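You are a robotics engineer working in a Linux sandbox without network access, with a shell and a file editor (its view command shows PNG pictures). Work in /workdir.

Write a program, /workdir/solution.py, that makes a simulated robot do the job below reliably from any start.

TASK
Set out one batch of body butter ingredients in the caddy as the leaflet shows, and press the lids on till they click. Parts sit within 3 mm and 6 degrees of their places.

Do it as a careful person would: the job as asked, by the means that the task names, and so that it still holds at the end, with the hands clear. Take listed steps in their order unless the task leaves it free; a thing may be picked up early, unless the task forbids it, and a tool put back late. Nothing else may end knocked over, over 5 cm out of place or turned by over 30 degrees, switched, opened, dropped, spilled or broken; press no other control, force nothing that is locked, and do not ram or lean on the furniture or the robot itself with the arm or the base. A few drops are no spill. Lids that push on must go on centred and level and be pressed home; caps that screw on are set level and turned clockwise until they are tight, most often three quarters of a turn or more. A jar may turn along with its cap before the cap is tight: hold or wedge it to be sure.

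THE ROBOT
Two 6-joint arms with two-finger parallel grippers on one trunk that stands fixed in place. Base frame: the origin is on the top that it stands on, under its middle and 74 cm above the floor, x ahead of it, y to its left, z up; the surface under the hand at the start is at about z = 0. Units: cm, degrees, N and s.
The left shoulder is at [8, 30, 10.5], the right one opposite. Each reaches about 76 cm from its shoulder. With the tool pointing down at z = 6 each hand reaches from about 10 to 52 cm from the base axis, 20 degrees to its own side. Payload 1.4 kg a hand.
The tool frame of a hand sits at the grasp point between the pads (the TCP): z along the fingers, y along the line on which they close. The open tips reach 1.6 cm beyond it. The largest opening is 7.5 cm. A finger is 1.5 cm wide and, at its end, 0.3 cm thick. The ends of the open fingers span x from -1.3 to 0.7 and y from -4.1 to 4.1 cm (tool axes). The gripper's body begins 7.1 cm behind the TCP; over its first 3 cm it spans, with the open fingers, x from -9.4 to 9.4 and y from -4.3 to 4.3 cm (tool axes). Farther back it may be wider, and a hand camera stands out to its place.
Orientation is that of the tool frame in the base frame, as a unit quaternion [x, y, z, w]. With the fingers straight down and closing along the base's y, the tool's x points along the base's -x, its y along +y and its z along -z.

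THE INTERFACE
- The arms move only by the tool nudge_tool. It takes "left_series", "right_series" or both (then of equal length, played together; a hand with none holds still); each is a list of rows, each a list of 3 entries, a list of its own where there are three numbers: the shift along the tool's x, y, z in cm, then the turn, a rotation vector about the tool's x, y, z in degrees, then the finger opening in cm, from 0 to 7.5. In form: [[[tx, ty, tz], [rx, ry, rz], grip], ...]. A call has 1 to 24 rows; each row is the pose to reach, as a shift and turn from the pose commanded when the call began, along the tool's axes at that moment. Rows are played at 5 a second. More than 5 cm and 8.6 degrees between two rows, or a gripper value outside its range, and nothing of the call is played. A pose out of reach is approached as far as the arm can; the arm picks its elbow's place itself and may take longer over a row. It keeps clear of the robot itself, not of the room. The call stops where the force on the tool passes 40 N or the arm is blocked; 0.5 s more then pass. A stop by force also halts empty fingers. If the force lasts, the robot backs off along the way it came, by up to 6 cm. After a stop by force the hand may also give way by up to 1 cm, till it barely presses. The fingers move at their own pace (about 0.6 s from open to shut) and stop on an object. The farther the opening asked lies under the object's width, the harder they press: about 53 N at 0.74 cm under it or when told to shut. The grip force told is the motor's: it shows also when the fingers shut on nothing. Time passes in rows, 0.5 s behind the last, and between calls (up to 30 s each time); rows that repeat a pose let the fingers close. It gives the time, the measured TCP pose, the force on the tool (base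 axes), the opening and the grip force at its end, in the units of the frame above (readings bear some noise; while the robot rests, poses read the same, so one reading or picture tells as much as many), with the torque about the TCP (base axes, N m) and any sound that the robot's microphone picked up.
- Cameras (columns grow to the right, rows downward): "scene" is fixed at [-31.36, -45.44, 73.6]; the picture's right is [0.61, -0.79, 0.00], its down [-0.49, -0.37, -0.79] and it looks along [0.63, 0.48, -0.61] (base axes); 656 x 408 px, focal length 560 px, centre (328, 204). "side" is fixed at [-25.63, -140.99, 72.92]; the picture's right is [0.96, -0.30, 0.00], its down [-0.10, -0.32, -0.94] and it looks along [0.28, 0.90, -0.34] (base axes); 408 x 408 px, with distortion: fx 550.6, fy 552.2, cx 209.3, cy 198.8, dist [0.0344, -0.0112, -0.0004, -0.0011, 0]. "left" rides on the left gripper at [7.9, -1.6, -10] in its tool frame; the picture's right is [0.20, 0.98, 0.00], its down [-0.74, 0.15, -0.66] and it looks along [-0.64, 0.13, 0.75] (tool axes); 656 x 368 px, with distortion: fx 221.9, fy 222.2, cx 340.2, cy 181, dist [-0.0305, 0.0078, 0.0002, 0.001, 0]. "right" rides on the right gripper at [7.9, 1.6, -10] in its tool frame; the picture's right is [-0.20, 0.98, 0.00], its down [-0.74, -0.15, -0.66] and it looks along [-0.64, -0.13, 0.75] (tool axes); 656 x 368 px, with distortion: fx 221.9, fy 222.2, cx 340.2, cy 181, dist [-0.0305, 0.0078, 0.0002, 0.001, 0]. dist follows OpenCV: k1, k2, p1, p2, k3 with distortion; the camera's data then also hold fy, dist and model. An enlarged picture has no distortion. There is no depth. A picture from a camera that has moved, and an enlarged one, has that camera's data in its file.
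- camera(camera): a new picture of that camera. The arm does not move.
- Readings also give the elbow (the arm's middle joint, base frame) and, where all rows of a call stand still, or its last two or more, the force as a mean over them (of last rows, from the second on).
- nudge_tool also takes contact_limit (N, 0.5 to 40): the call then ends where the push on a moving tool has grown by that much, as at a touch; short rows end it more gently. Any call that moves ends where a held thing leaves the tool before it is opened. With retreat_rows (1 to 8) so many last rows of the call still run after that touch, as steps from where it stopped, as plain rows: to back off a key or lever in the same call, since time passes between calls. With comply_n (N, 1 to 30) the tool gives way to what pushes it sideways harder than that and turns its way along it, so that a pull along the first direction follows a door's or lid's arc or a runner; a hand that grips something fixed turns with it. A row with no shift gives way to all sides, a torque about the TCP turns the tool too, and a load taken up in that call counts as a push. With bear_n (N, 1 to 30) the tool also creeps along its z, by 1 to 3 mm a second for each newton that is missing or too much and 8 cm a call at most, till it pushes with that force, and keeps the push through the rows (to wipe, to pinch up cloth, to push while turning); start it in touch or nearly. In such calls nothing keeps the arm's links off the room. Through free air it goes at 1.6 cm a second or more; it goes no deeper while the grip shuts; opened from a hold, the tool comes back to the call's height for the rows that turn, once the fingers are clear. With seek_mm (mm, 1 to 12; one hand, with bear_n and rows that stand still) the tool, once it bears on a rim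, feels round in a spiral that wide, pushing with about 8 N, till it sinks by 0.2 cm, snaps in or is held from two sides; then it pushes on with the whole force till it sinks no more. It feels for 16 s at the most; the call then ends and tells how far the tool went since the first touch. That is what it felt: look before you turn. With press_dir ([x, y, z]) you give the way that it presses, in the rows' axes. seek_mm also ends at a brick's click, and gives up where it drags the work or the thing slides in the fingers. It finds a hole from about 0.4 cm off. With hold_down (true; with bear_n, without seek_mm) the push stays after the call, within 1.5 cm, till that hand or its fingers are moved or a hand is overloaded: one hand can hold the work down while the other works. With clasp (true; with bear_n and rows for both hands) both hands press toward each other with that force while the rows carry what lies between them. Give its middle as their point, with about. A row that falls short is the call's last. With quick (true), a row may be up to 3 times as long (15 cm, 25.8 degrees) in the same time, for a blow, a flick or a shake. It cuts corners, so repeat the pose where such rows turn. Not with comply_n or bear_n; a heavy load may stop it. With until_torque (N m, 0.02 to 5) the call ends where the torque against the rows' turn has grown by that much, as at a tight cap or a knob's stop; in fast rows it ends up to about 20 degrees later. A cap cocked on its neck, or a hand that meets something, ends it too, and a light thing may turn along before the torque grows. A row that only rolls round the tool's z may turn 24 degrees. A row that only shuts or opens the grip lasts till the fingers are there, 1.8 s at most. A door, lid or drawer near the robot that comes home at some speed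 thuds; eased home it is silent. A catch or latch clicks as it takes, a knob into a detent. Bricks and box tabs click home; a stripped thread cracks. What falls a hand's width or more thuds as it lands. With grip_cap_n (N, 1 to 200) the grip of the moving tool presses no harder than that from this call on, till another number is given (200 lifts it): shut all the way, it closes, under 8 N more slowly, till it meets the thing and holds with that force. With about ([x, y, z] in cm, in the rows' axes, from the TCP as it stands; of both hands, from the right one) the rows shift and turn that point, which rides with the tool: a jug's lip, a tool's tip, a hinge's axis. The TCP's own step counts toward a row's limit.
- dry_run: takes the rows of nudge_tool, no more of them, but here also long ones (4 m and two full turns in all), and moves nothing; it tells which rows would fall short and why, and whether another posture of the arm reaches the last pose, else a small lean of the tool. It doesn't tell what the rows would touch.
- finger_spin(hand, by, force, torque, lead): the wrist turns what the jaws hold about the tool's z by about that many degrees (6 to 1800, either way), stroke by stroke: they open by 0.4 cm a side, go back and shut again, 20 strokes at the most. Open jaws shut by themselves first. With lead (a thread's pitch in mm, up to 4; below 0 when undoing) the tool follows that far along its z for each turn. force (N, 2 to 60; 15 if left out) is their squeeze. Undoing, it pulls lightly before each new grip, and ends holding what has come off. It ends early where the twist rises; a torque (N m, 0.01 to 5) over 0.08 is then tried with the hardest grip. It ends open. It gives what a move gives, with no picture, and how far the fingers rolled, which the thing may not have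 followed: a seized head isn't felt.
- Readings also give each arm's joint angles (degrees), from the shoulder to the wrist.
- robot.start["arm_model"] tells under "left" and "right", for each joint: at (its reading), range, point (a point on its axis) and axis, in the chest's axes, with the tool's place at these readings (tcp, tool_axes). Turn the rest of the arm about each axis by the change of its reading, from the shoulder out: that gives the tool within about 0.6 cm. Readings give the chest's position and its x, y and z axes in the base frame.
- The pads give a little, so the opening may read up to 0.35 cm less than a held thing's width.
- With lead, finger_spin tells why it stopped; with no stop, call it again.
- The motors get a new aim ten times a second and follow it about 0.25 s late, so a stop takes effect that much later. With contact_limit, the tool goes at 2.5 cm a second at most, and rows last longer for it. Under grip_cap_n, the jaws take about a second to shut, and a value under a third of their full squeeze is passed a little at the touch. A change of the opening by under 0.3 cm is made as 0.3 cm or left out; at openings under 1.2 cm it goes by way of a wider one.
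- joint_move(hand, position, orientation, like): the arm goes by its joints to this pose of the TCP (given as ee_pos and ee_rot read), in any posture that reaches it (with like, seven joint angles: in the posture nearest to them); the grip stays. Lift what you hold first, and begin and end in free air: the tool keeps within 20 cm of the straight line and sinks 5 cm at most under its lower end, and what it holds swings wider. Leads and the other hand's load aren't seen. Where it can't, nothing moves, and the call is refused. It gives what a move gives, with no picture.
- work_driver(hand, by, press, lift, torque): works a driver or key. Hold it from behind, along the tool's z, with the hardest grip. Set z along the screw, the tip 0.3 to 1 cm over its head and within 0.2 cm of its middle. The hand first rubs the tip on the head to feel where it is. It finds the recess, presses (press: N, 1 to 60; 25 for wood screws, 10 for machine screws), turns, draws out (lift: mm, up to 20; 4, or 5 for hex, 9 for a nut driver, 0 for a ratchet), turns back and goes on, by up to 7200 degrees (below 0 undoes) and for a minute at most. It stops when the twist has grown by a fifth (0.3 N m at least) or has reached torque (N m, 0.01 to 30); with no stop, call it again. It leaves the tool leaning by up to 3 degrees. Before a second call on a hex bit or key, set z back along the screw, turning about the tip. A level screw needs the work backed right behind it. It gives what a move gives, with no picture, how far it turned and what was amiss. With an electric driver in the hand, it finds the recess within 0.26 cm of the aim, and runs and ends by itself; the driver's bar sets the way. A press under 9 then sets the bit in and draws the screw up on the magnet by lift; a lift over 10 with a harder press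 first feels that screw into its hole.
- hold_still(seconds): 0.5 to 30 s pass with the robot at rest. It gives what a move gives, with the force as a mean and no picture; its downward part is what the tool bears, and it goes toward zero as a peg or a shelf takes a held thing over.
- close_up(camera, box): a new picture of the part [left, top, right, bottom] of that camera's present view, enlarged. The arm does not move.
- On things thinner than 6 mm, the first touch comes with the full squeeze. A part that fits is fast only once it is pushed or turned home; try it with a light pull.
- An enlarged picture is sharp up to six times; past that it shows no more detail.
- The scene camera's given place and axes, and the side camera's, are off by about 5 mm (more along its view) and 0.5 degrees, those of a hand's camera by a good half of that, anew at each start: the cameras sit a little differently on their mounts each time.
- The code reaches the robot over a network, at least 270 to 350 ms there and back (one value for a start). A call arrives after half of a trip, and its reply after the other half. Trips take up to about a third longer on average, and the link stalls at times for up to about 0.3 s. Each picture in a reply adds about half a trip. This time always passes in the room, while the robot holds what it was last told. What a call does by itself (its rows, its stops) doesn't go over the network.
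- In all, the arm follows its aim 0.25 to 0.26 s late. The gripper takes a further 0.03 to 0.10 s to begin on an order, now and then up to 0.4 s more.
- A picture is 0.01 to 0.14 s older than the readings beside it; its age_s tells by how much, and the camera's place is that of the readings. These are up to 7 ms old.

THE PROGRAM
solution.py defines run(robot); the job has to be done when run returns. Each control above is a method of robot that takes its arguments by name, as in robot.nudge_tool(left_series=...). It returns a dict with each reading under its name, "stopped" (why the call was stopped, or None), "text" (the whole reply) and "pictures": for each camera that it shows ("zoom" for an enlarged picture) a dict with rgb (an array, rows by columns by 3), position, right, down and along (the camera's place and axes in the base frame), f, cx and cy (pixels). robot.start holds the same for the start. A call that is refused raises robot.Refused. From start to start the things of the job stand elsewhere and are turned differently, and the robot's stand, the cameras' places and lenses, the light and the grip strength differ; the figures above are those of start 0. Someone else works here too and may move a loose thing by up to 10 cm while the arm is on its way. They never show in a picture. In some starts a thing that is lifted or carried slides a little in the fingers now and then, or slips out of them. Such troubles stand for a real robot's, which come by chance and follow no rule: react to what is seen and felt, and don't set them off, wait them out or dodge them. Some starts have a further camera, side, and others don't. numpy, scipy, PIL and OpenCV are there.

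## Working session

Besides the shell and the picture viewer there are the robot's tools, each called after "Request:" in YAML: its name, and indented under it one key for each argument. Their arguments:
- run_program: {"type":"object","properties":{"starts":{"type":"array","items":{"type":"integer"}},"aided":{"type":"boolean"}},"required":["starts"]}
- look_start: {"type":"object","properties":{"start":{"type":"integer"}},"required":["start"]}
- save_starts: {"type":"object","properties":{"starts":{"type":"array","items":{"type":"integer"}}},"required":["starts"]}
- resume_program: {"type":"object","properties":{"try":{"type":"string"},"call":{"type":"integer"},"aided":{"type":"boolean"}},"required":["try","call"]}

Start 0 reads:
time_s: 0.0
left_ee_pos: [39.82, 29.59, 12.0]
left_ee_rot: [-0.001, 1.0, -0.003, -0.005]
left_force: [-0.8, 0.4, -0.4]
left_wrist_torque: [0.03, -0.03, 0.0]
left_opening: 7.49
left_finger_force: 0.1
left_joint angles: [0.5, 25.4, 0.0, 74.7, 80.5, 89.7, 0.5]
left_elbow: [19.3, 29.9, 34.41]
right_ee_pos: [39.72, -29.6, 12.05]
right_ee_rot: [0.004, 1.0, 0.002, -0.015]
right_force: [0.2, 0.5, 1.9]
right_wrist_torque: [0.03, -0.01, 0.0]
right_opening: 7.49
right_finger_force: 0.0
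right_joint angles: [0.5, 26.3, 0.0, 73.4, 82.0, 89.8, 0.8]
right_elbow: [19.68, -29.89, 34.2]
chest position: [-0.0, 0.02, 10.5]
chest axes: [[1.0, 0.0, 0.0], [0.0, 1.0, 0.0], [0.0, 0.0, 1.0]]
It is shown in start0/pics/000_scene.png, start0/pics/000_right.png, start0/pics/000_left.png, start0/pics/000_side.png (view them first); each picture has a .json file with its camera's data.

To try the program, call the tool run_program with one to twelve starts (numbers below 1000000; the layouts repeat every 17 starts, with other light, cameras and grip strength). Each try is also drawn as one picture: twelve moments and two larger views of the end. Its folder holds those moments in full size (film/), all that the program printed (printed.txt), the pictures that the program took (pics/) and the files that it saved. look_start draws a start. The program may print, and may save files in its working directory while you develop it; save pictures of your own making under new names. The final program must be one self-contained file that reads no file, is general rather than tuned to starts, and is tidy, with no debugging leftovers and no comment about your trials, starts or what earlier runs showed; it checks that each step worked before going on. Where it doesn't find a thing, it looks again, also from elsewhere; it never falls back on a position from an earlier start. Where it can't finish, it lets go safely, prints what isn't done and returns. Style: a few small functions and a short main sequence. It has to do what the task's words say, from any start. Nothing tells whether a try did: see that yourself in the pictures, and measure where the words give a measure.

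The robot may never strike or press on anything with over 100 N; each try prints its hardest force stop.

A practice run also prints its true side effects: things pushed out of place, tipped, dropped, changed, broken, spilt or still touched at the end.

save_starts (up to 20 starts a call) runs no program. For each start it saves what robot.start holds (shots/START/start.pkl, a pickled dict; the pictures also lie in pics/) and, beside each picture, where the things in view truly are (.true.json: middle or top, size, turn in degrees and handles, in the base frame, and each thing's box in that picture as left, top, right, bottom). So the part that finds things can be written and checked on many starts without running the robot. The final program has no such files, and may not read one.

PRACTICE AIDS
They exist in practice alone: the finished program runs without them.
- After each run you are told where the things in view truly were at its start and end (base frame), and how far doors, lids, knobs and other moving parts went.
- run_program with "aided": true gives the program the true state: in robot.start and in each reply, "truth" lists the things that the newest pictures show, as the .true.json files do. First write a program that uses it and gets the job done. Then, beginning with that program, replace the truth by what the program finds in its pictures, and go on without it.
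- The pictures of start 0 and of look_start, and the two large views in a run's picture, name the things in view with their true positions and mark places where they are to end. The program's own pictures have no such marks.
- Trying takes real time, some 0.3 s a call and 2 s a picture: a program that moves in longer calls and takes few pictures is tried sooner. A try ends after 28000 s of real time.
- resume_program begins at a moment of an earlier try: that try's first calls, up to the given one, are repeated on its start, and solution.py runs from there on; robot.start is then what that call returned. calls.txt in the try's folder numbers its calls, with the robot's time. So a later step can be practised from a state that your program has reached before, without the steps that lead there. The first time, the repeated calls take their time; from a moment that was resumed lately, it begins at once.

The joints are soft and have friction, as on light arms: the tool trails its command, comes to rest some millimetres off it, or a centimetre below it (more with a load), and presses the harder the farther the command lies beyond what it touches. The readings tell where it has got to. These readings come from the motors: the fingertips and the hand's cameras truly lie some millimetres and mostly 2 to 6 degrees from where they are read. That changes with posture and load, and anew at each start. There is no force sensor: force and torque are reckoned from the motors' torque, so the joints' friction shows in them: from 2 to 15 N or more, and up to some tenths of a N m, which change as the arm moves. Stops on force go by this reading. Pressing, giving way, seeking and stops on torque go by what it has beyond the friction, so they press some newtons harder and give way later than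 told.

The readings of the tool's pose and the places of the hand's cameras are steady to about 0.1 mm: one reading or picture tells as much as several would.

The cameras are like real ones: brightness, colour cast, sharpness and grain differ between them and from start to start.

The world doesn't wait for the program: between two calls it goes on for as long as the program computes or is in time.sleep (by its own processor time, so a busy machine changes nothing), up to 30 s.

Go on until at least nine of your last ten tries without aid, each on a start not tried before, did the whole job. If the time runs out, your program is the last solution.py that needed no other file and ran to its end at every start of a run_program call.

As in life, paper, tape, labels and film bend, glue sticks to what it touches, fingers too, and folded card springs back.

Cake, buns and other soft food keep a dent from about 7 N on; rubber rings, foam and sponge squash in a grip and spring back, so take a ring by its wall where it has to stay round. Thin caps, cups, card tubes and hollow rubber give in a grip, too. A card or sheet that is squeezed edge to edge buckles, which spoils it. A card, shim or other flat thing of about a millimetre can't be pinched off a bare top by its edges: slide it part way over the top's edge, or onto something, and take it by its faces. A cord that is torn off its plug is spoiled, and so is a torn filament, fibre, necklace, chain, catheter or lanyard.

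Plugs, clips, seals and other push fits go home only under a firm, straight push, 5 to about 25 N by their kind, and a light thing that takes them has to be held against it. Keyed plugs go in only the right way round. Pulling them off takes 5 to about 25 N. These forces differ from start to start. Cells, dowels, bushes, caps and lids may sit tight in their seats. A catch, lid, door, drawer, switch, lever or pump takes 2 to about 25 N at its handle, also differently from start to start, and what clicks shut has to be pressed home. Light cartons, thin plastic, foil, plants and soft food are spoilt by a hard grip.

```bash
cd /workdir; ls -laR . | head -50; cat start0/pics/*.json; nproc; free -g; python3 -V; pip list 2>/dev/null
```

```text
.:
total 16
drwxr-xr-x  4 agent agent 4096 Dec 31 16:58 .
drwxr-xr-x 22 root  root  4096 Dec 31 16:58 ..
drwxr-xr-x  2 agent agent 4096 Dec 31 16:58 pics
drwxr-xr-x  3 agent agent 4096 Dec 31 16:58 start0

./pics:
total 8
drwxr-xr-x 2 agent agent 4096 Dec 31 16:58 .
drwxr-xr-x 4 agent agent 4096 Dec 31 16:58 ..

./start0:
total 12
drwxr-xr-x 3 agent agent 4096 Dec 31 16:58 .
drwxr-xr-x 4 agent agent 4096 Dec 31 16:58 ..
drwxr-xr-x 2 agent agent 4096 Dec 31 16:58 pics

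./start0/pics:
total 1376
drwxr-xr-x 2 agent agent   4096 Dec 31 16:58 .
drwxr-xr-x 3 agent agent   4096 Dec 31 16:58 ..
-rw-r--r-- 1 agent agent    271 Jan  1  1970 000_left.json
-rw-r--r-- 1 agent agent 370792 Jan  1  1970 000_left.png
-rw-r--r-- 1 agent agent    271 Jan  1  1970 000_right.json
-rw-r--r-- 1 agent agent 327877 Jan  1  1970 000_right.png
-rw-r--r-- 1 agent agent    194 Jan  1  1970 000_scene.json
-rw-r--r-- 1 agent agent 409140 Jan  1  1970 000_scene.png
-rw-r--r-- 1 agent agent    278 Jan  1  1970 000_side.json
-rw-r--r-- 1 agent agent 267945 Jan  1  1970 000_side.png
{"position": [32.1, 27.96, 22.1], "right": [-0.2032, 0.9792, -0.0026], "down": [0.7457, 0.1564, 0.6477], "along": [0.6346, 0.1296, -0.7619], "f": 221.9, "cx": 340.2, "cy": 181.0, "fy": 222.2, "dist": [-0.0305, 0.0078, 0.0002, 0.001, 0], "model": "radial", "age_s": 0.056}{"position": [32.1, -27.95, 22.3], "right": [0.2103, 0.9777, -0.0023], "down": [0.757, -0.1613, 0.6332], "along": [0.6186, -0.1348, -0.774], "f": 221.9, "cx": 340.2, "cy": 181.0, "fy": 222.2, "dist": [-0.0305, 0.0078, 0.0002, 0.001, 0], "model": "radial", "age_s": 0.027}{"position": [-31.36, -45.44, 73.6], "right": [0.608, -0.794, 0.0], "down": [-0.4852, -0.3715, -0.7916], "along": [0.6285, 0.4812, -0.6111], "f": 560.5, "cx": 328.0, "cy": 204.0, "age_s": 0.056}{"position": [-25.63, -140.99, 72.92], "right": [0.9552, -0.2959, 0.0], "down": [-0.0995, -0.3212, -0.9418], "along": [0.2787, 0.8996, -0.3363], "f": 550.6, "cx": 209.3, "cy": 198.8, "fy": 552.2, "dist": [0.0344, -0.0112, -0.0004, -0.0011, 0], "model": "radial", "age_s": 0.059}2
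               total        used        free      shared  buff/cache   available
Mem:               3           0           3           0           0           3
Swap:              0           0           0
Python 3.13.15
```

View /workdir/start0/pics/000_scene.png

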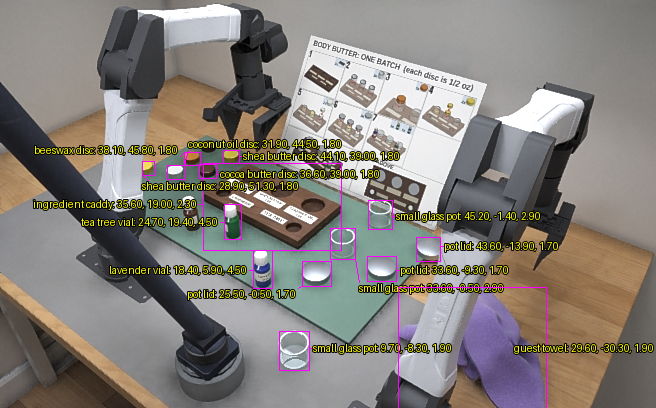

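View /workdir/start0/pics/000_right.png

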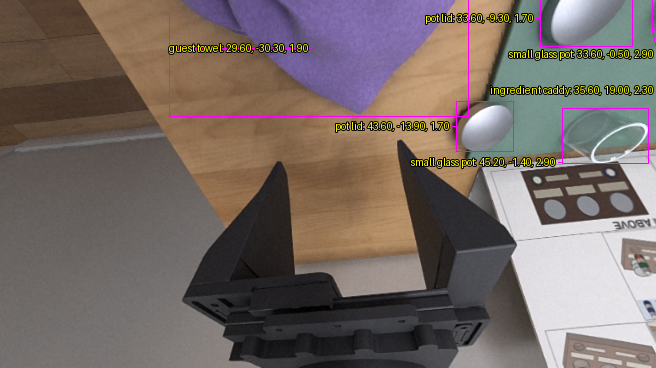

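View /workdir/start0/pics/000_left.png

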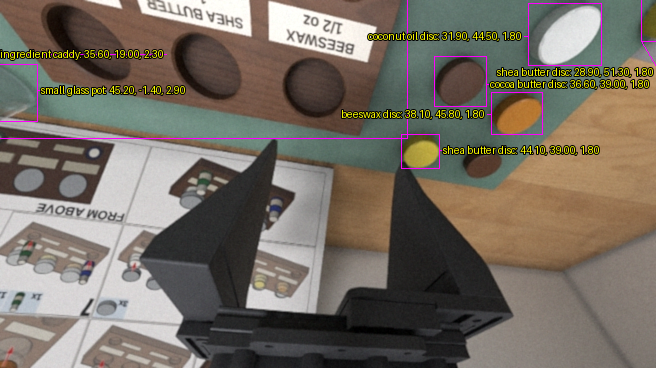

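View /workdir/start0/pics/000_side.png

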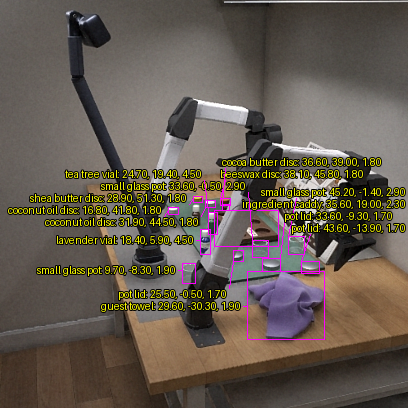

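Request:
save_starts:
  starts: [0,1,2,3,4,5,6,7,8,9,10,11,12,13,14,15,16]

```text
shots/0: start.pkl, pics/000_scene.true.json, pics/000_right.true.json, pics/000_left.true.json, pics/000_side.true.json
shots/1: start.pkl, pics/000_scene.true.json, pics/000_right.true.json, pics/000_left.true.json, pics/000_side.true.json
shots/2: start.pkl, pics/000_scene.true.json, pics/000_right.true.json, pics/000_left.true.json, pics/000_side.true.json
shots/3: start.pkl, pics/000_scene.true.json, pics/000_right.true.json, pics/000_left.true.json, pics/000_side.true.json
shots/4: start.pkl, pics/000_scene.true.json, pics/000_right.true.json, pics/000_left.true.json, pics/000_side.true.json
shots/5: start.pkl, pics/000_scene.true.json, pics/000_right.true.json, pics/000_left.true.json, pics/000_side.true.json
shots/6: start.pkl, pics/000_scene.true.json, pics/000_right.true.json, pics/000_left.true.json, pics/000_side.true.json
shots/7: start.pkl, pics/000_scene.true.json, pics/000_right.true.json, pics/000_left.true.json, pics/000_side.true.json
shots/8: start.pkl, pics/000_scene.true.json, pics/000_right.true.json, pics/000_left.true.json, pics/000_side.true.json
shots/9: start.pkl, pics/000_scene.true.json, pics/000_right.true.json, pics/000_left.true.json, pics/000_side.true.json
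shots/10: start.pkl, pics/000_scene.true.json, pics/000_right.true.json, pics/000_left.true.json, pics/000_side.true.json
shots/11: start.pkl, pics/000_scene.true.json, pics/000_right.true.json, pics/000_left.true.json, pics/000_side.true.json
shots/12: start.pkl, pics/000_scene.true.json, pics/000_right.true.json, pics/000_left.true.json, pics/000_side.true.json
shots/13: start.pkl, pics/000_scene.true.json, pics/000_right.true.json, pics/000_left.true.json, pics/000_side.true.json
shots/14: start.pkl, pics/000_scene.true.json, pics/000_right.true.json, pics/000_left.true.json, pics/000_side.true.json
shots/15: start.pkl, pics/000_scene.true.json, pics/000_right.true.json, pics/000_left.true.json, pics/000_side.true.json
shots/16: start.pkl, pics/000_scene.true.json, pics/000_right.true.json, pics/000_left.true.json, pics/000_side.true.json
```

```bash
cd /workdir; cat > solution.py <<'E'
def run(robot):
    print({k:(v if k!='pictures' else list(v)) for k,v in robot.start.items()})
    r=robot.close_up(camera="scene", box=[270,25,500,240])
    print(r['text'])
    print({k:(v if k!='rgb' else v.shape) for k,v in r['pictures']['zoom'].items()})
    robot.close_up(camera="scene", box=[290,35,400,110])
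    robot.close_up(camera="scene", box=[380,55,490,150])
    robot.close_up(camera="scene", box=[280,85,380,160])
    robot.close_up(camera="scene", box=[340,110,450,235])
    robot.close_up(camera="scene", box=[130,140,350,260])
    robot.close_up(camera="scene", box=[240,190,450,380])
E
```

```text
(no output)
```

Request:
run_program:
  starts: [0]
  aided: true

```text
start 0: the program ran to its end; ended at 3 s after 7 calls; force stops 0; side effects: none; picture: runs/002_start0/film.png
truly, at the start (base frame, cm): ingredient caddy middle [35.6, 19.0, 2.3], turned -90.0 degrees; small glass pot middle [45.2, -1.4, 2.9], turned -88.0 degrees; small glass pot middle [33.6, -0.5, 2.9], turned -90.0 degrees; small glass pot middle [9.7, -8.3, 1.9], turned -28.0 degrees; beeswax disc middle [38.1, 45.8, 1.8], turned 1.0 degrees; shea butter disc middle [44.1, 39.0, 1.8], turned -90.0 degrees; shea butter disc middle [28.9, 51.3, 1.8], turned -21.0 degrees; coconut oil disc middle [16.8, 41.8, 1.8], turned 47.0 degrees; coconut oil disc middle [31.9, 44.5, 1.8], turned -113.0 degrees; lavender vial middle [18.4, 5.9, 4.5], turned -25.0 degrees; tea tree vial middle [24.7, 19.4, 4.5], turned -176.0 degrees; pot lid middle [43.6, -13.9, 1.7], turned -103.0 degrees; pot lid middle [33.6, -9.3, 1.7], turned -90.0 degrees; pot lid middle [25.5, -0.5, 1.7], turned -29.0 degrees; cocoa butter disc middle [36.6, 39.0, 1.8], turned -90.0 degrees; guest towel middle [29.6, -30.3, 1.9], its own corners [[24.0, -19.4, 0.3], [22.4, -33.2, 1.9], [18.6, -41.2, 0.7], [31.4, -20.6, 5.0]], 33% lying open
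truly, at the end (base frame, cm): ingredient caddy middle [35.6, 19.0, 2.3], turned -90.0 degrees; small glass pot middle [45.2, -1.4, 2.9], turned -88.0 degrees; small glass pot middle [33.6, -0.5, 2.9], turned -90.0 degrees; small glass pot middle [9.7, -8.3, 1.9], turned -28.0 degrees; beeswax disc middle [38.1, 45.8, 1.8], turned 1.0 degrees; shea butter disc middle [44.1, 39.0, 1.8], turned -90.0 degrees; shea butter disc middle [28.9, 51.3, 1.8], turned -21.0 degrees; coconut oil disc middle [16.8, 41.8, 1.8], turned 47.0 degrees; coconut oil disc middle [31.9, 44.5, 1.8], turned -113.0 degrees; lavender vial middle [18.4, 5.9, 4.5], turned -25.0 degrees; tea tree vial middle [24.7, 19.4, 4.5], turned -176.0 degrees; pot lid middle [43.6, -13.9, 1.7], turned -103.0 degrees; pot lid middle [33.6, -9.3, 1.7], turned -90.0 degrees; pot lid middle [25.5, -0.5, 1.7], turned -29.0 degrees; cocoa butter disc middle [36.6, 39.0, 1.8], turned -90.0 degrees; guest towel middle [29.6, -30.3, 1.9], its own corners [[24.0, -19.4, 0.3], [22.4, -33.2, 1.9], [18.6, -41.2, 0.7], [31.4, -20.6, 5.0]], 33% lying open
.6, -13.9, 1.7], 'size': [5.2, 5.2, 1.3], 'yaw': -103.0, 'tilt': 0, 'foot_top_z': [1.0, 2.3]}, {'name': 'pot lid', 'centre': [33.6, -9.3, 1.7], 'size': [5.2, 5.2, 1.3], 'yaw': -90.0, 'tilt': 0, 'foot_top_z': [1.0, 2.3]}, {'name': 'pot lid', 'centre': [25.5, -0.5, 1.7], 'size': [5.2, 5.2, 1.3], 'yaw': -29.0, 'tilt': 0, 'foot_top_z': [1.0, 2.4]}, {'name': 'cocoa butter disc', 'centre': [36.6, 39.0, 1.8], 'size': [3.6, 3.6, 1.5], 'yaw': -90.0, 'tilt': 0, 'foot_top_z': [1.0, 2.5]}, {'name': 'guest towel', 'centre': [29.6, -30.3, 1.9], 'corners': [[18.6, -41.2, 0.7], [28.4, -41.3, 0.8], [40.9, -27.2, 0.3], [22.4, -19.6, 1.3]], 'top_z': 5.4, 'own_corners': [[24.0, -19.4, 0.3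], [22.4, -33.2, 1.9], [18.6, -41.2, 0.7], [31.4, -20.6, 5.0]], 'lies_open': 0.33}], 'pictures': ['scene', 'right', 'left', 'side'], 'arm_model': {'left': {'at': [0.48, 25.37, 0.0, 74.69, 80.54, 89.67, 0.55], 'range': [[-148.0, 173.0], [-88.0, 118.0], [0.0, 0.0], [2.0, 175.0], [-88.0, 88.0], [2.0, 178.0], [-118.0, 118.0]], 'point': [[6.0, 30.0, -4.09], [8.0, 29.98, 0.0], [8.0, 29.98, 0.0], [19.31, 29.89, 23.86], [44.48, 29.67, 25.49], [48.35, 29.64, 18.05], [44.37, 29.66, 14.56]], 'axis': [[0.0, 0.0, -1.0], [0.0084, 1.0, 0.0], [0.0, 0.0, 0.0], [0.0084, 1.0, 0.0], [0.0084, 1.0, 0.0], [0.9999, -0.0084, -0.0104], [0.0105, 0.0056, 0.9999]], 'slides': [False, False, False, False, False, False, False], 'tcp': [39.83, 29.58, 1.5], 'tool_axes': [[-0.9999, -0.0011, 0.0105], [-0.0012, 1.0, -0.0056], [-0.0105, -0.0056, -0.9999]]}, 'right': {'at': [0.48, 26.3, 0.0, 73.4, 82.02, 89.78, 0.85], 'range': [[-148.0, 173.0], [-88.0, 118.0], [0.0, 0.0], [2.0, 175.0], [-88.0, 88.0], [2.0, 178.0], [-118.0, 118.0]], 'point': [[6.0, -30.0, -4.09], [8.0, -29.98, 0.0], [8.0, -29.98, 0.0], [19.7, -29.88, 23.67], [44.86, -29.68, 25.46], [48.58, -29.65, 17.94], [44.53, -29.67, 14.53]], 'axis': [[0.0, 0.0, 1.0], [-0.0083, 1.0, 0.0], [0.0, 0.0, 0.0], [-0.0083, 1.0, 0.0], [-0.0083, 1.0, 0.0], [-0.9995, -0.0083, 0.03], [-0.0301, 0.0036, -0.9995]], 'slides': [False, False, False, False, False, False, False], 'tcp': [39.74, -29.59, 1.57], 'tool_axes': [[-0.9995, 0.0065, 0.0301], [0.0066, 1.0, 0.0034], [-0.0301, 0.0036, -0.9995]]}}}
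1.90 times; it has an f, cx and cy of its own
{'position': array([-31.36, -45.44,  73.6 ]), 'right': array([ 0.608, -0.794,  0.   ]), 'down': array([-0.4852, -0.3715, -0.7916]), 'along': array([ 0.6285,  0.4812, -0.6111]), 'f': 1063.6, 'cx': 219.8, 'cy': 339.7, 'age_s': 0.112, 'rgb': (408, 656, 3)}
```

View /workdir/runs/002_start0/pics/001_zoom.png

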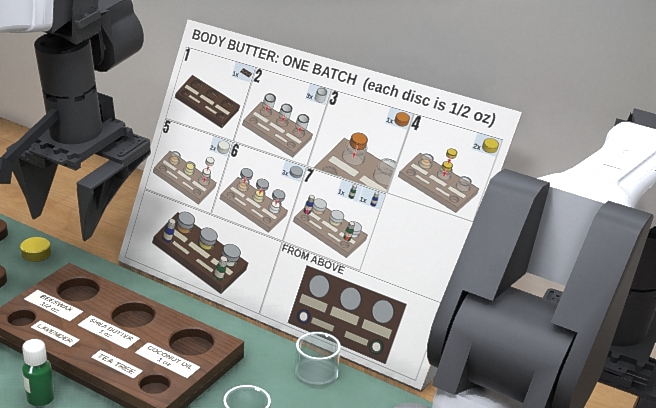

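View /workdir/runs/002_start0/pics/002_zoom.png

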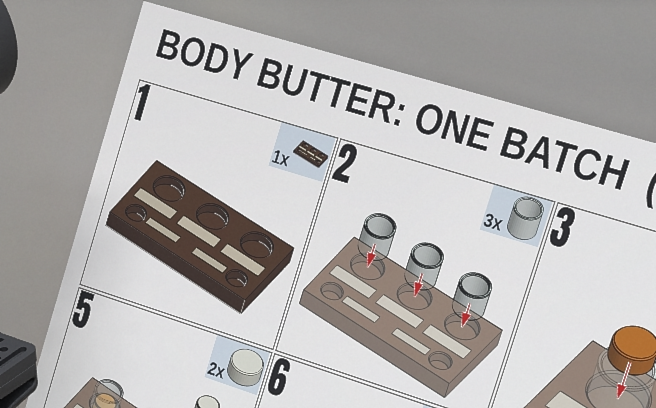

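View /workdir/runs/002_start0/pics/003_zoom.png

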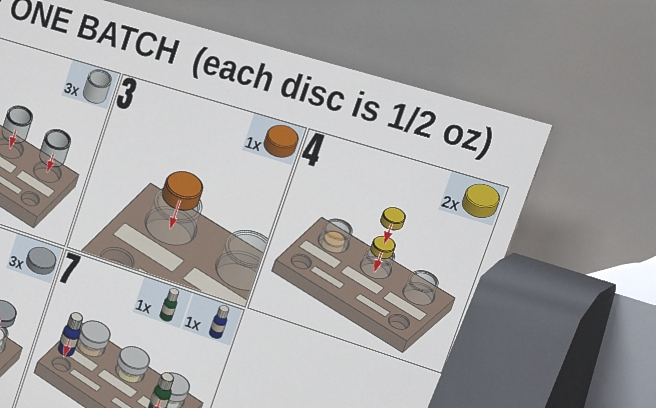

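View /workdir/runs/002_start0/pics/004_zoom.png

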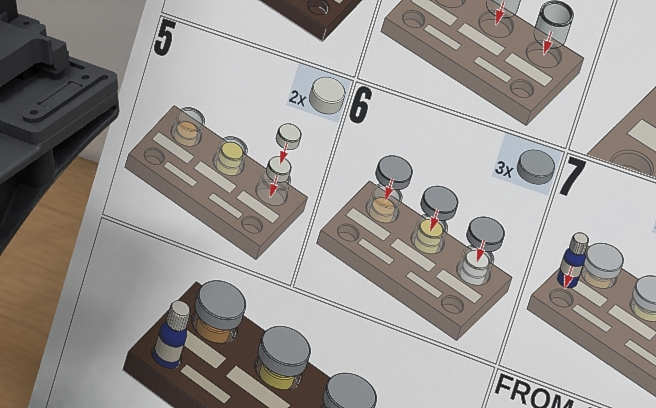

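View /workdir/runs/002_start0/pics/005_zoom.png

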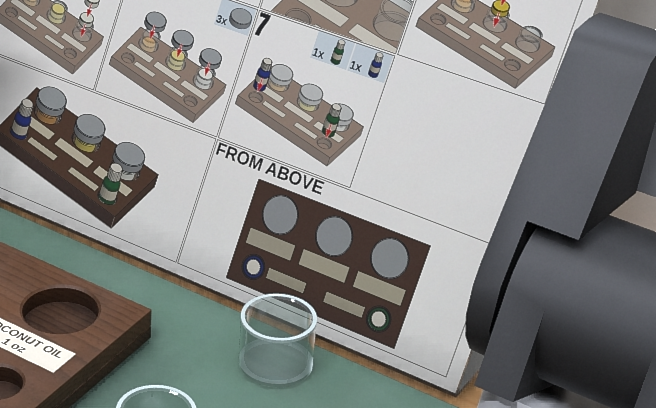

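View /workdir/runs/002_start0/pics/006_zoom.png

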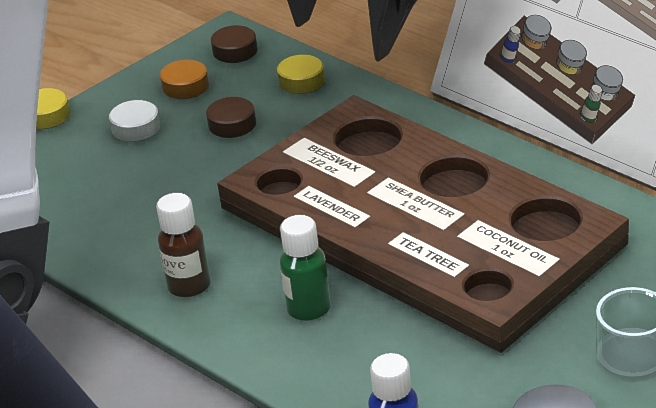

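View /workdir/runs/002_start0/pics/007_zoom.png

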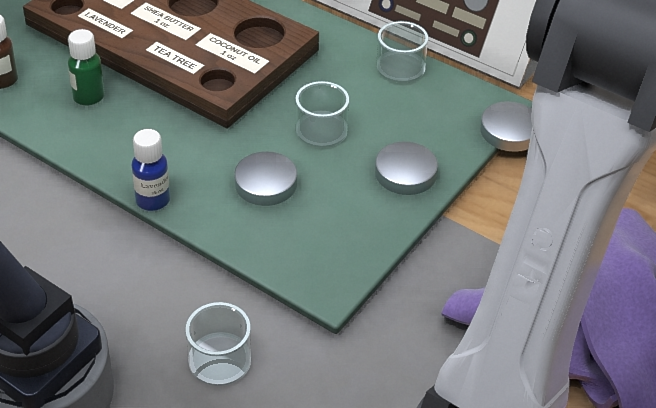

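View /workdir/runs/002_start0/film.png

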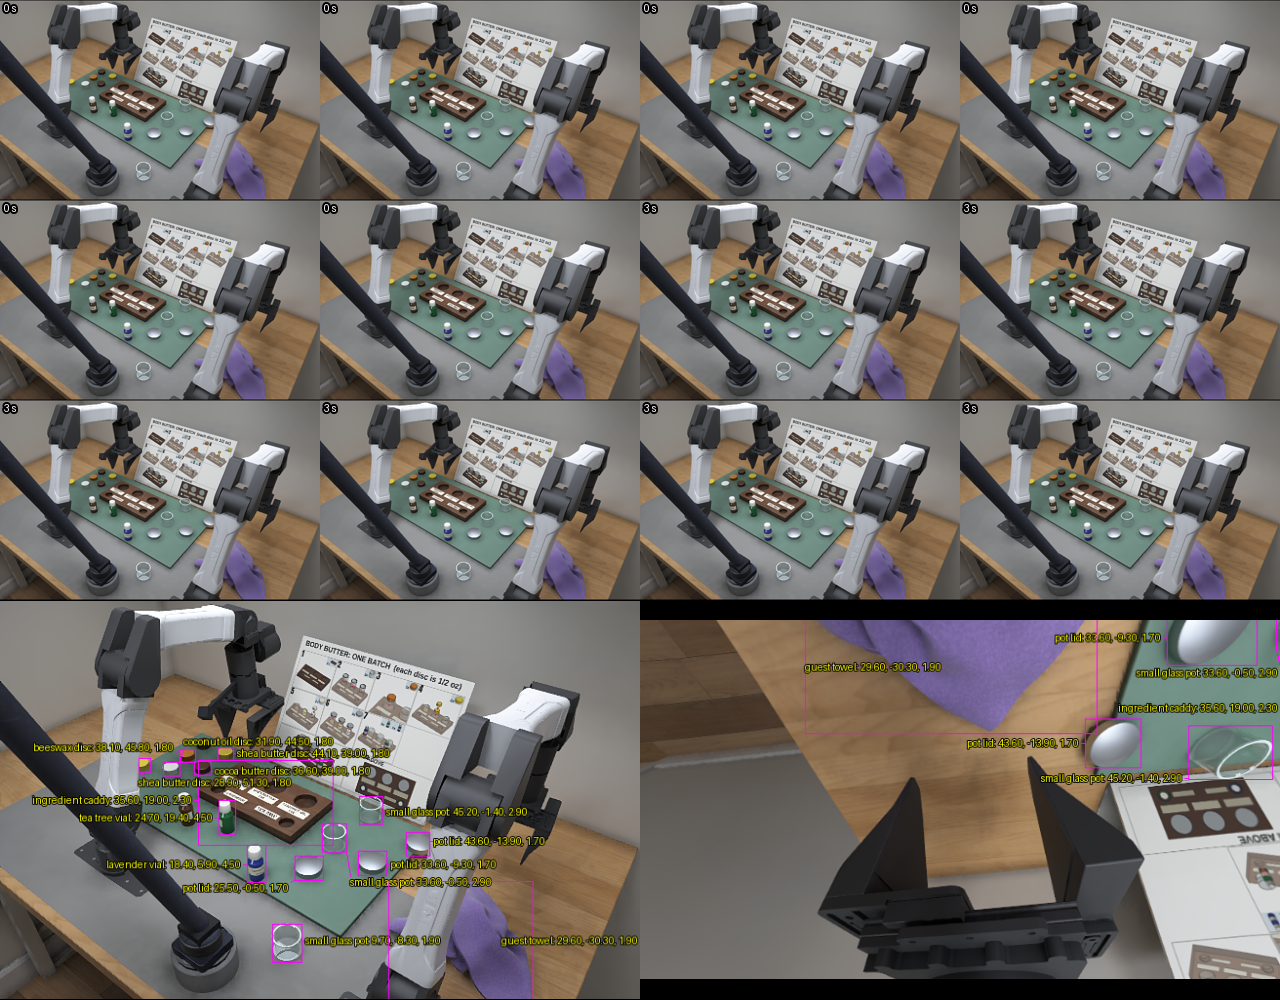

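```bash
cd /workdir; ls shots/1 shots/1/pics; mkdir -p dev v; cat > dev/mont.py <<'E'
import pickle,sys,numpy as np,cv2
ims=[]
for s in range(17):
    d=pickle.load(open(f'shots/{s}/start.pkl','rb'))
    im=d['pictures']['scene']['rgb'].copy()
    cv2.putText(im,str(s),(5,25),0,1,(255,255,0),2)
    ims.append(im); print(s,list(d['pictures']),d['pictures']['scene']['position'],d['pictures']['scene']['along'],d['pictures']['scene']['f'], d['left_ee_pos'],d['right_ee_pos'],d['chest position'])
ims.append(ims[0]*0)
for k in range(3):
    M=np.vstack([np.hstack(ims[k*6+i*2:k*6+i*2+2]) for i in range(3)])
    cv2.imwrite(f'v/m{k}.png',M[:,:,::-1])
E
python3 dev/mont.py
python3 - <<'E'
import json,glob
for s in range(17):
    T={}
    for f in glob.glob(f'/workdir/shots/{s}/pics/*.true.json'):
        for t in json.load(open(f))['things']:
            T[(t['name'],tuple(t['centre']))]=t
    print('---',s)
    print('; '.join(f"{t['name']} {t['centre']}"+(f" yaw{t['yaw']} {t['size']}" if 'caddy' in t['name'] else '')+(f" TILT{t['tilt']}" if t.get('tilt',0)>2 else '') for k,t in sorted(T.items())))
E
```

```text
shots/1:
pics
start.pkl

shots/1/pics:
000_left.json
000_left.png
000_left.true.json
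000_right.json
000_right.png
000_right.true.json
000_scene.json
000_scene.png
000_scene.true.json
000_side.json
000_side.png
000_side.true.json
0 ['scene', 'right', 'left', 'side'] [-31.36 -45.44  73.6 ] [ 0.6285  0.4812 -0.6111] 560.5 [39.82, 29.59, 12.0] [39.72, -29.6, 12.05] [-0.0, 0.02, 10.5]
1 ['scene', 'right', 'left', 'side'] [-25.96  52.5   75.08] [ 0.4887 -0.5835 -0.6486] 560.5 [39.73, 29.58, 11.59] [39.7, -29.64, 12.16] [-0.01, 0.02, 10.5]
2 ['scene', 'right', 'left', 'side'] [-17.79 -75.85  68.87] [ 0.4304  0.7056 -0.563 ] 560.5 [39.78, 29.61, 12.92] [39.59, -29.6, 12.43] [0.02, -0.01, 10.49]
3 ['scene', 'right', 'left', 'side'] [-43.12 -74.41  92.52] [ 0.5283  0.5766 -0.6232] 560.5 [39.8, 29.56, 11.42] [39.73, -29.58, 12.05] [0.01, 0.02, 10.5]
4 ['scene', 'right', 'left', 'side'] [ -7.94 -40.95  93.74] [ 0.3219  0.6122 -0.7222] 560.5 [15.85, 53.73, 12.49] [39.57, -29.67, 12.55] [0.02, 0.0, 10.5]
5 ['scene', 'right', 'left', 'side'] [-32.48 -64.54  70.17] [ 0.5968  0.5957 -0.5375] 560.5 [39.63, 29.6, 11.49] [39.73, -29.61, 12.04] [-0.01, -0.0, 10.49]
6 ['scene', 'right', 'left', 'side'] [-44.07 -93.1   83.5 ] [ 0.5337  0.6559 -0.5339] 560.5 [39.68, 29.62, 11.54] [39.74, -29.6, 12.11] [-0.0, -0.0, 10.49]
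7 ['scene', 'right', 'left', 'side'] [-15.95 -52.16  77.7 ] [ 0.4228  0.5801 -0.6962] 525.1 [39.67, 29.59, 11.55] [39.69, -29.64, 12.1] [0.01, 0.0, 10.51]
8 ['scene', 'right', 'left', 'side'] [-36.17 -85.82  98.28] [ 0.4602  0.602  -0.6526] 560.5 [39.68, 29.59, 12.75] [39.73, -29.64, 12.57] [-0.0, -0.0, 10.48]
9 ['scene', 'right', 'left', 'side'] [-31.49 -70.76 111.75] [ 0.4359  0.4833 -0.7592] 560.5 [39.66, 29.58, 12.86] [39.87, -29.67, 12.75] [0.0, 0.0, 10.51]
10 ['scene', 'right', 'left', 'side'] [-43.19 -83.33  91.36] [ 0.501   0.6309 -0.5924] 560.5 [39.69, 29.53, 11.49] [39.79, -29.62, 12.02] [-0.02, -0.0, 10.49]
11 ['scene', 'right', 'left', 'side'] [-10.94 -85.44 112.93] [ 0.2591  0.6179 -0.7423] 560.5 [39.6, 29.62, 11.49] [39.71, -29.62, 12.07] [0.0, -0.0, 10.5]
12 ['scene', 'right', 'left', 'side'] [-34.99 -65.94 117.79] [ 0.436   0.5024 -0.7467] 560.5 [39.71, 29.64, 11.56] [39.72, -29.61, 12.09] [0.01, 0.01, 10.5]
13 ['scene', 'right', 'left', 'side'] [-1.66 51.16 87.48] [ 0.2567 -0.5275 -0.8098] 528.8 [39.57, 29.55, 11.56] [39.67, -29.59, 12.13] [-0.0, 0.0, 10.51]
14 ['scene', 'right', 'left', 'side'] [-40.08 -72.21  96.02] [ 0.5057  0.5859 -0.6332] 560.5 [39.7, 29.56, 11.89] [39.73, -29.64, 12.06] [0.0, -0.02, 10.49]
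15 ['scene', 'right', 'left', 'side'] [-24.71 -44.6   86.15] [ 0.476   0.5031 -0.7214] 560.5 [39.8, 29.57, 10.89] [39.73, -29.62, 12.06] [0.01, -0.0, 10.49]
16 ['scene', 'right', 'left', 'side'] [-43.64 -74.71  85.53] [ 0.5573  0.6475 -0.5198] 560.5 [39.59, 29.59, 12.42] [39.57, -29.58, 12.93] [-0.02, 0.03, 10.5]
--- 0
beeswax disc [38.1, 45.8, 1.8]; cocoa butter disc [36.6, 39.0, 1.8]; coconut oil disc [16.8, 41.8, 1.8]; coconut oil disc [31.9, 44.5, 1.8]; guest towel [29.6, -30.3, 1.9]; ingredient caddy [35.6, 19.0, 2.3] yaw-90.0 [25.6, 14.0, 2.5]; lavender vial [18.4, 5.9, 4.5]; pot lid [25.5, -0.5, 1.7]; pot lid [33.6, -9.3, 1.7]; pot lid [43.6, -13.9, 1.7]; shea butter disc [28.9, 51.3, 1.8]; shea butter disc [44.1, 39.0, 1.8]; small glass pot [9.7, -8.3, 1.9]; small glass pot [33.6, -0.5, 2.9]; small glass pot [45.2, -1.4, 2.9]; tea tree vial [24.7, 19.4, 4.5]
--- 1
beeswax disc [29.0, 16.2, 1.8]; cocoa butter disc [36.6, 19.0, 1.8]; cocoa butter disc [44.1, 26.5, 1.8]; coconut oil disc [15.4, 18.6, 1.4] TILT23; coconut oil disc [36.7, 28.1, 1.8]; ingredient caddy [35.6, -1.0, 2.3] yaw-90.0 [25.6, 14.0, 2.5]; lavender vial [17.2, -12.8, 4.5]; pot lid [24.5, -31.2, 1.7]; pot lid [39.3, -31.1, 1.7]; pot lid [49.0, -31.0, 1.5] TILT22; shea butter disc [29.1, 26.5, 1.8]; shea butter disc [44.1, 19.0, 1.8]; small glass pot [15.7, -22.5, 2.7] TILT28; small glass pot [33.6, -20.5, 2.9]; small glass pot [42.6, -20.5, 2.9]; tea tree vial [25.3, 0.0, 4.5]
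--- 2
beeswax disc [28.6, 20.5, 1.8]; cocoa butter disc [36.6, 19.0, 1.8]; cocoa butter disc [44.1, 26.5, 1.8]; coconut oil disc [10.4, 13.0, 0.8]; coconut oil disc [36.6, 26.5, 1.8]; ingredient caddy [35.6, -1.0, 2.3] yaw-90.0 [25.6, 14.0, 2.5]; lavender vial [24.0, -12.6, 4.5]; pot lid [26.3, -33.7, 1.7]; pot lid [33.6, -29.3, 1.7]; pot lid [48.2, -33.6, 1.3] TILT15; shea butter disc [30.3, 27.9, 1.8]; shea butter disc [43.2, 19.3, 1.8]; small glass pot [10.1, -17.8, 1.9]; small glass pot [33.6, -20.5, 2.9]; small glass pot [42.6, -20.5, 2.9]; tea tree vial [10.7, -9.7, 3.5]
--- 3
beeswax disc [36.2, 32.8, 1.4] TILT28; cocoa butter disc [36.6, 19.0, 1.8]; cocoa butter disc [44.1, 26.5, 1.8]; coconut oil disc [18.3, 21.8, 1.8]; coconut oil disc [29.0, 22.2, 1.8]; guest towel [29.6, -50.3, 1.9]; ingredient caddy [36.8, 1.4, 2.3] yaw92.0 [25.6, 14.0, 2.5]; lavender vial [17.6, -11.8, 4.5]; pot lid [35.5, -29.3, 1.7]; pot lid [44.7, -27.6, 1.7]; shea butter disc [29.9, 32.5, 1.6] TILT34; shea butter disc [41.9, 18.4, 1.8]; small glass pot [24.4, -33.2, 2.9]; small glass pot [34.3, -18.2, 2.9]; small glass pot [42.6, -20.5, 2.9]; tea tree vial [23.0, -2.1, 4.5]
--- 4
beeswax disc [43.8, 63.1, 1.3] TILT23; clove vial [21.6, 37.5, 4.5]; coconut oil disc [10.5, 50.7, 0.8]; coconut oil disc [28.7, 49.4, 1.8]; guest towel [29.6, -20.3, 1.9]; ingredient caddy [35.6, 29.0, 2.3] yaw-90.0 [25.6, 14.0, 2.5]; lavender vial [13.1, 20.3, 1.5] TILT90; pot lid [26.7, 6.4, 1.7]; pot lid [35.2, -1.9, 1.7]; pot lid [45.6, -4.7, 1.5] TILT19; shea butter disc [30.6, 55.9, 1.8]; shea butter disc [44.1, 49.0, 1.8]; small glass pot [15.4, 6.3, 2.6] TILT23; small glass pot [33.6, 9.5, 2.9]; small glass pot [44.5, 8.6, 2.9]; tea tree vial [12.7, 15.5, 1.5] TILT90
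--- 5
beeswax disc [32.0, 25.1, 1.8]; cocoa butter disc [36.6, 19.0, 1.8]; cocoa butter disc [44.1, 26.5, 1.8]; coconut oil disc [19.0, 12.8, 1.8]; coconut oil disc [35.0, 31.4, 1.8]; ingredient caddy [35.6, 1.1, 2.3] yaw68.0 [25.6, 14.0, 2.5]; lavender vial [9.6, -13.2, 3.5]; pot lid [28.3, -22.1, 1.7]; pot lid [32.4, -33.7, 1.7]; pot lid [43.3, -34.6, 1.5] TILT20; shea butter disc [41.7, 31.8, 1.8]; shea butter disc [43.8, 20.7, 1.8]; small glass pot [14.8, -22.7, 2.5] TILT18; small glass pot [36.1, -17.9, 2.9]; small glass pot [43.0, -22.2, 2.9]; tea tree vial [17.1, -12.4, 4.5]
--- 6
beeswax disc [29.1, 19.0, 1.8]; cocoa butter disc [36.6, 19.0, 1.8]; cocoa butter disc [44.1, 26.5, 1.8]; coconut oil disc [8.4, 15.3, 0.8]; coconut oil disc [31.3, 25.1, 1.8]; ingredient caddy [35.6, -1.0, 2.3] yaw-90.0 [25.6, 14.0, 2.5]; lavender vial [10.8, -13.6, 1.5] TILT90; pot lid [16.5, -33.7, 1.3] TILT14; pot lid [32.6, -26.4, 1.7]; pot lid [46.3, -34.5, 1.4] TILT18; shea butter disc [29.1, 31.0, 1.8]; shea butter disc [46.4, 3.6, 1.8]; small glass pot [24.1, -22.9, 2.9]; small glass pot [33.6, -18.5, 2.9]; small glass pot [45.6, -18.2, 2.9]; tea tree vial [22.0, -12.9, 4.5]
--- 7
beeswax disc [29.1, 29.0, 1.8]; cocoa butter disc [36.6, 29.0, 1.8]; cocoa butter disc [44.1, 36.5, 1.8]; coconut oil disc [23.7, 24.9, 1.8]; coconut oil disc [36.9, 40.7, 1.8]; ingredient caddy [35.6, 9.0, 2.3] yaw-90.0 [25.6, 14.0, 2.5]; lavender vial [21.7, 12.7, 4.5]; pot lid [23.8, -9.0, 1.7]; pot lid [40.9, -23.0, 1.7]; pot lid [49.0, -20.2, 1.5] TILT21; shea butter disc [28.6, 38.6, 1.8]; shea butter disc [44.1, 29.0, 1.8]; small glass pot [15.1, -22.0, 2.5] TILT20; small glass pot [33.6, -10.5, 2.9]; small glass pot [41.9, -12.1, 2.9]; tea tree vial [11.0, -1.8, 3.5]
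--- 8
beeswax disc [29.1, 19.0, 1.8]; cocoa butter disc [36.6, 19.0, 1.8]; cocoa butter disc [44.1, 26.5, 1.8]; coconut oil disc [20.0, 19.5, 1.8]; coconut oil disc [36.6, 31.3, 1.8]; ingredient caddy [35.6, -1.0, 2.3] yaw-90.0 [25.6, 14.0, 2.5]; lavender vial [10.9, -14.9, 3.5]; pot lid [16.7, -33.0, 1.4] TILT16; pot lid [38.6, -28.8, 1.7]; pot lid [47.3, -29.8, 1.7]; shea butter disc [29.1, 26.5, 1.8]; shea butter disc [44.7, 17.2, 1.8]; small glass pot [24.0, -25.0, 2.9]; small glass pot [32.0, -18.5, 2.9]; small glass pot [41.9, -18.9, 2.9]; tea tree vial [9.9, -5.1, 3.5]
--- 9
beeswax disc [34.3, 33.1, 1.4] TILT24; cocoa butter disc [36.6, 19.0, 1.8]; cocoa butter disc [44.1, 26.5, 1.8]; coconut oil disc [22.2, 14.9, 1.8]; coconut oil disc [33.5, 26.4, 1.8]; ingredient caddy [35.6, -1.0, 2.3] yaw-90.0 [25.6, 14.0, 2.5]; lavender vial [24.6, -15.2, 4.5]; pot lid [19.2, -33.6, 1.7]; pot lid [33.6, -26.7, 1.7]; pot lid [49.1, -30.8, 1.5] TILT21; shea butter disc [28.8, 21.1, 1.8]; shea butter disc [46.2, 11.3, 1.8]; small glass pot [17.0, -22.0, 3.0]; small glass pot [33.0, -18.6, 2.9]; small glass pot [42.5, -22.3, 2.9]; tea tree vial [22.2, -5.4, 4.5]
--- 10
beeswax disc [29.1, 24.0, 1.8]; cocoa butter disc [36.6, 24.0, 1.8]; cocoa butter disc [44.1, 31.5, 1.8]; coconut oil disc [12.7, 24.1, 0.8]; coconut oil disc [38.8, 36.2, 1.8]; ingredient caddy [35.6, 4.0, 2.3] yaw-90.0 [25.6, 14.0, 2.5]; lavender vial [7.8, -4.6, 3.5]; pot lid [15.8, -27.4, 1.3] TILT15; pot lid [33.6, -24.3, 1.7]; pot lid [40.7, -29.5, 1.5] TILT21; shea butter disc [29.3, 35.9, 1.8]; shea butter disc [44.1, 24.0, 1.8]; small glass pot [25.3, -26.1, 2.9]; small glass pot [31.9, -14.0, 2.9]; small glass pot [42.6, -15.5, 2.9]; tea tree vial [22.6, -9.7, 4.5]
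--- 11
beeswax disc [29.1, 19.0, 1.8]; cocoa butter disc [36.6, 19.0, 1.8]; cocoa butter disc [44.1, 26.5, 1.8]; coconut oil disc [8.6, 11.2, 0.8]; coconut oil disc [37.6, 33.1, 1.4] TILT24; ingredient caddy [35.6, -1.0, 2.3] yaw-90.0 [25.6, 14.0, 2.5]; lavender vial [10.8, -8.5, 3.5]; pot lid [22.7, -32.1, 1.7]; pot lid [33.6, -29.3, 1.7]; pot lid [48.2, -31.9, 1.5] TILT20; shea butter disc [28.5, 28.3, 1.8]; shea butter disc [44.1, 19.0, 1.8]; small glass pot [24.6, -20.5, 2.9]; small glass pot [34.7, -20.3, 2.9]; small glass pot [42.6, -20.5, 2.9]; tea tree vial [19.9, -11.0, 4.5]
--- 12
beeswax disc [29.1, 24.0, 1.8]; cocoa butter disc [36.6, 24.0, 1.8]; cocoa butter disc [44.1, 31.5, 1.8]; coconut oil disc [24.1, 25.8, 1.8]; coconut oil disc [36.6, 31.5, 1.8]; ingredient caddy [33.5, 7.4, 2.3] yaw92.0 [25.6, 14.0, 2.5]; lavender vial [6.2, -7.5, 3.5]; pot lid [26.6, -22.5, 1.7]; pot lid [34.8, -28.9, 1.7]; pot lid [46.6, -26.0, 1.7]; shea butter disc [29.1, 36.8, 1.8]; shea butter disc [44.8, 25.7, 1.8]; small glass pot [20.3, -13.7, 3.0]; small glass pot [34.5, -14.6, 2.9]; small glass pot [43.3, -10.8, 2.9]; tea tree vial [21.6, 4.0, 4.5]
--- 13
beeswax disc [40.6, 32.6, 1.5] TILT33; cocoa butter disc [36.6, 19.0, 1.8]; cocoa butter disc [44.1, 26.5, 1.8]; coconut oil disc [10.9, 10.9, 0.8]; coconut oil disc [32.4, 32.8, 1.5] TILT28; ingredient caddy [33.3, 1.4, 2.3] yaw-89.0 [25.6, 14.0, 2.5]; lavender vial [13.1, -13.6, 3.5]; pot lid [16.8, -35.0, 1.2] TILT13; pot lid [32.5, -28.6, 1.7]; pot lid [40.5, -29.7, 1.7]; shea butter disc [29.1, 26.5, 1.8]; shea butter disc [44.1, 19.0, 1.8]; small glass pot [24.6, -20.5, 2.9]; small glass pot [33.6, -20.5, 2.9]; small glass pot [43.8, -15.9, 2.9]; tea tree vial [20.1, -8.6, 4.5]
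--- 14
beeswax disc [29.1, 29.0, 1.8]; cocoa butter disc [36.6, 29.0, 1.8]; cocoa butter disc [44.1, 36.5, 1.8]; coconut oil disc [15.5, 24.1, 1.4] TILT23; coconut oil disc [42.1, 42.9, 1.4] TILT27; ingredient caddy [35.6, 9.0, 2.3] yaw-90.0 [25.6, 14.0, 2.5]; lavender vial [23.5, 3.6, 4.5]; pot lid [19.5, -9.2, 1.7]; pot lid [34.9, -24.5, 1.5] TILT20; pot lid [47.4, -21.2, 1.7]; shea butter disc [30.5, 38.6, 1.8]; shea butter disc [44.1, 29.0, 1.8]; small glass pot [17.1, -23.9, 3.0]; small glass pot [31.5, -8.3, 2.9]; small glass pot [42.6, -10.5, 2.9]; tea tree vial [21.6, 9.0, 4.5]
--- 15
beeswax disc [29.1, 29.0, 1.8]; cocoa butter disc [36.6, 29.0, 1.8]; cocoa butter disc [44.1, 36.5, 1.8]; coconut oil disc [16.0, 30.0, 1.5] TILT31; coconut oil disc [29.5, 37.8, 1.8]; ingredient caddy [35.6, 9.0, 2.3] yaw-90.0 [25.6, 14.0, 2.5]; lavender vial [20.8, -3.6, 4.5]; pot lid [28.5, -21.4, 1.7]; pot lid [40.5, -18.3, 1.7]; pot lid [48.4, -23.8, 1.3] TILT14; shea butter disc [43.0, 43.0, 1.4] TILT24; shea butter disc [43.9, 27.5, 1.8]; small glass pot [10.4, -8.1, 1.9]; small glass pot [33.6, -10.5, 2.9]; small glass pot [42.5, -9.4, 2.9]; tea tree vial [21.6, 7.4, 4.5]
--- 16
beeswax disc [29.1, 49.0, 1.8]; coconut oil disc [10.5, 48.9, 0.8]; green prep board [32.6, 29.0, 0.5]; guest towel [29.6, -20.3, 1.9]; ingredient caddy [35.6, 29.0, 2.3] yaw-90.0 [25.6, 14.0, 2.5]; lavender vial [21.4, 17.2, 4.5]; pot lid [17.7, -2.7, 1.5] TILT19; pot lid [33.6, 0.7, 1.7]; pot lid [48.4, -3.0, 1.3] TILT15; recipe leaflet [60.1, 29.2, 13.3]; shea butter disc [38.8, 59.8, 1.8]; shea butter disc [42.8, 49.8, 1.8]; small glass pot [14.7, 12.8, 2.5] TILT17; small glass pot [33.6, 9.5, 2.9]; small glass pot [44.8, 8.3, 2.9]; tea tree vial [12.0, 20.6, 3.5]
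```

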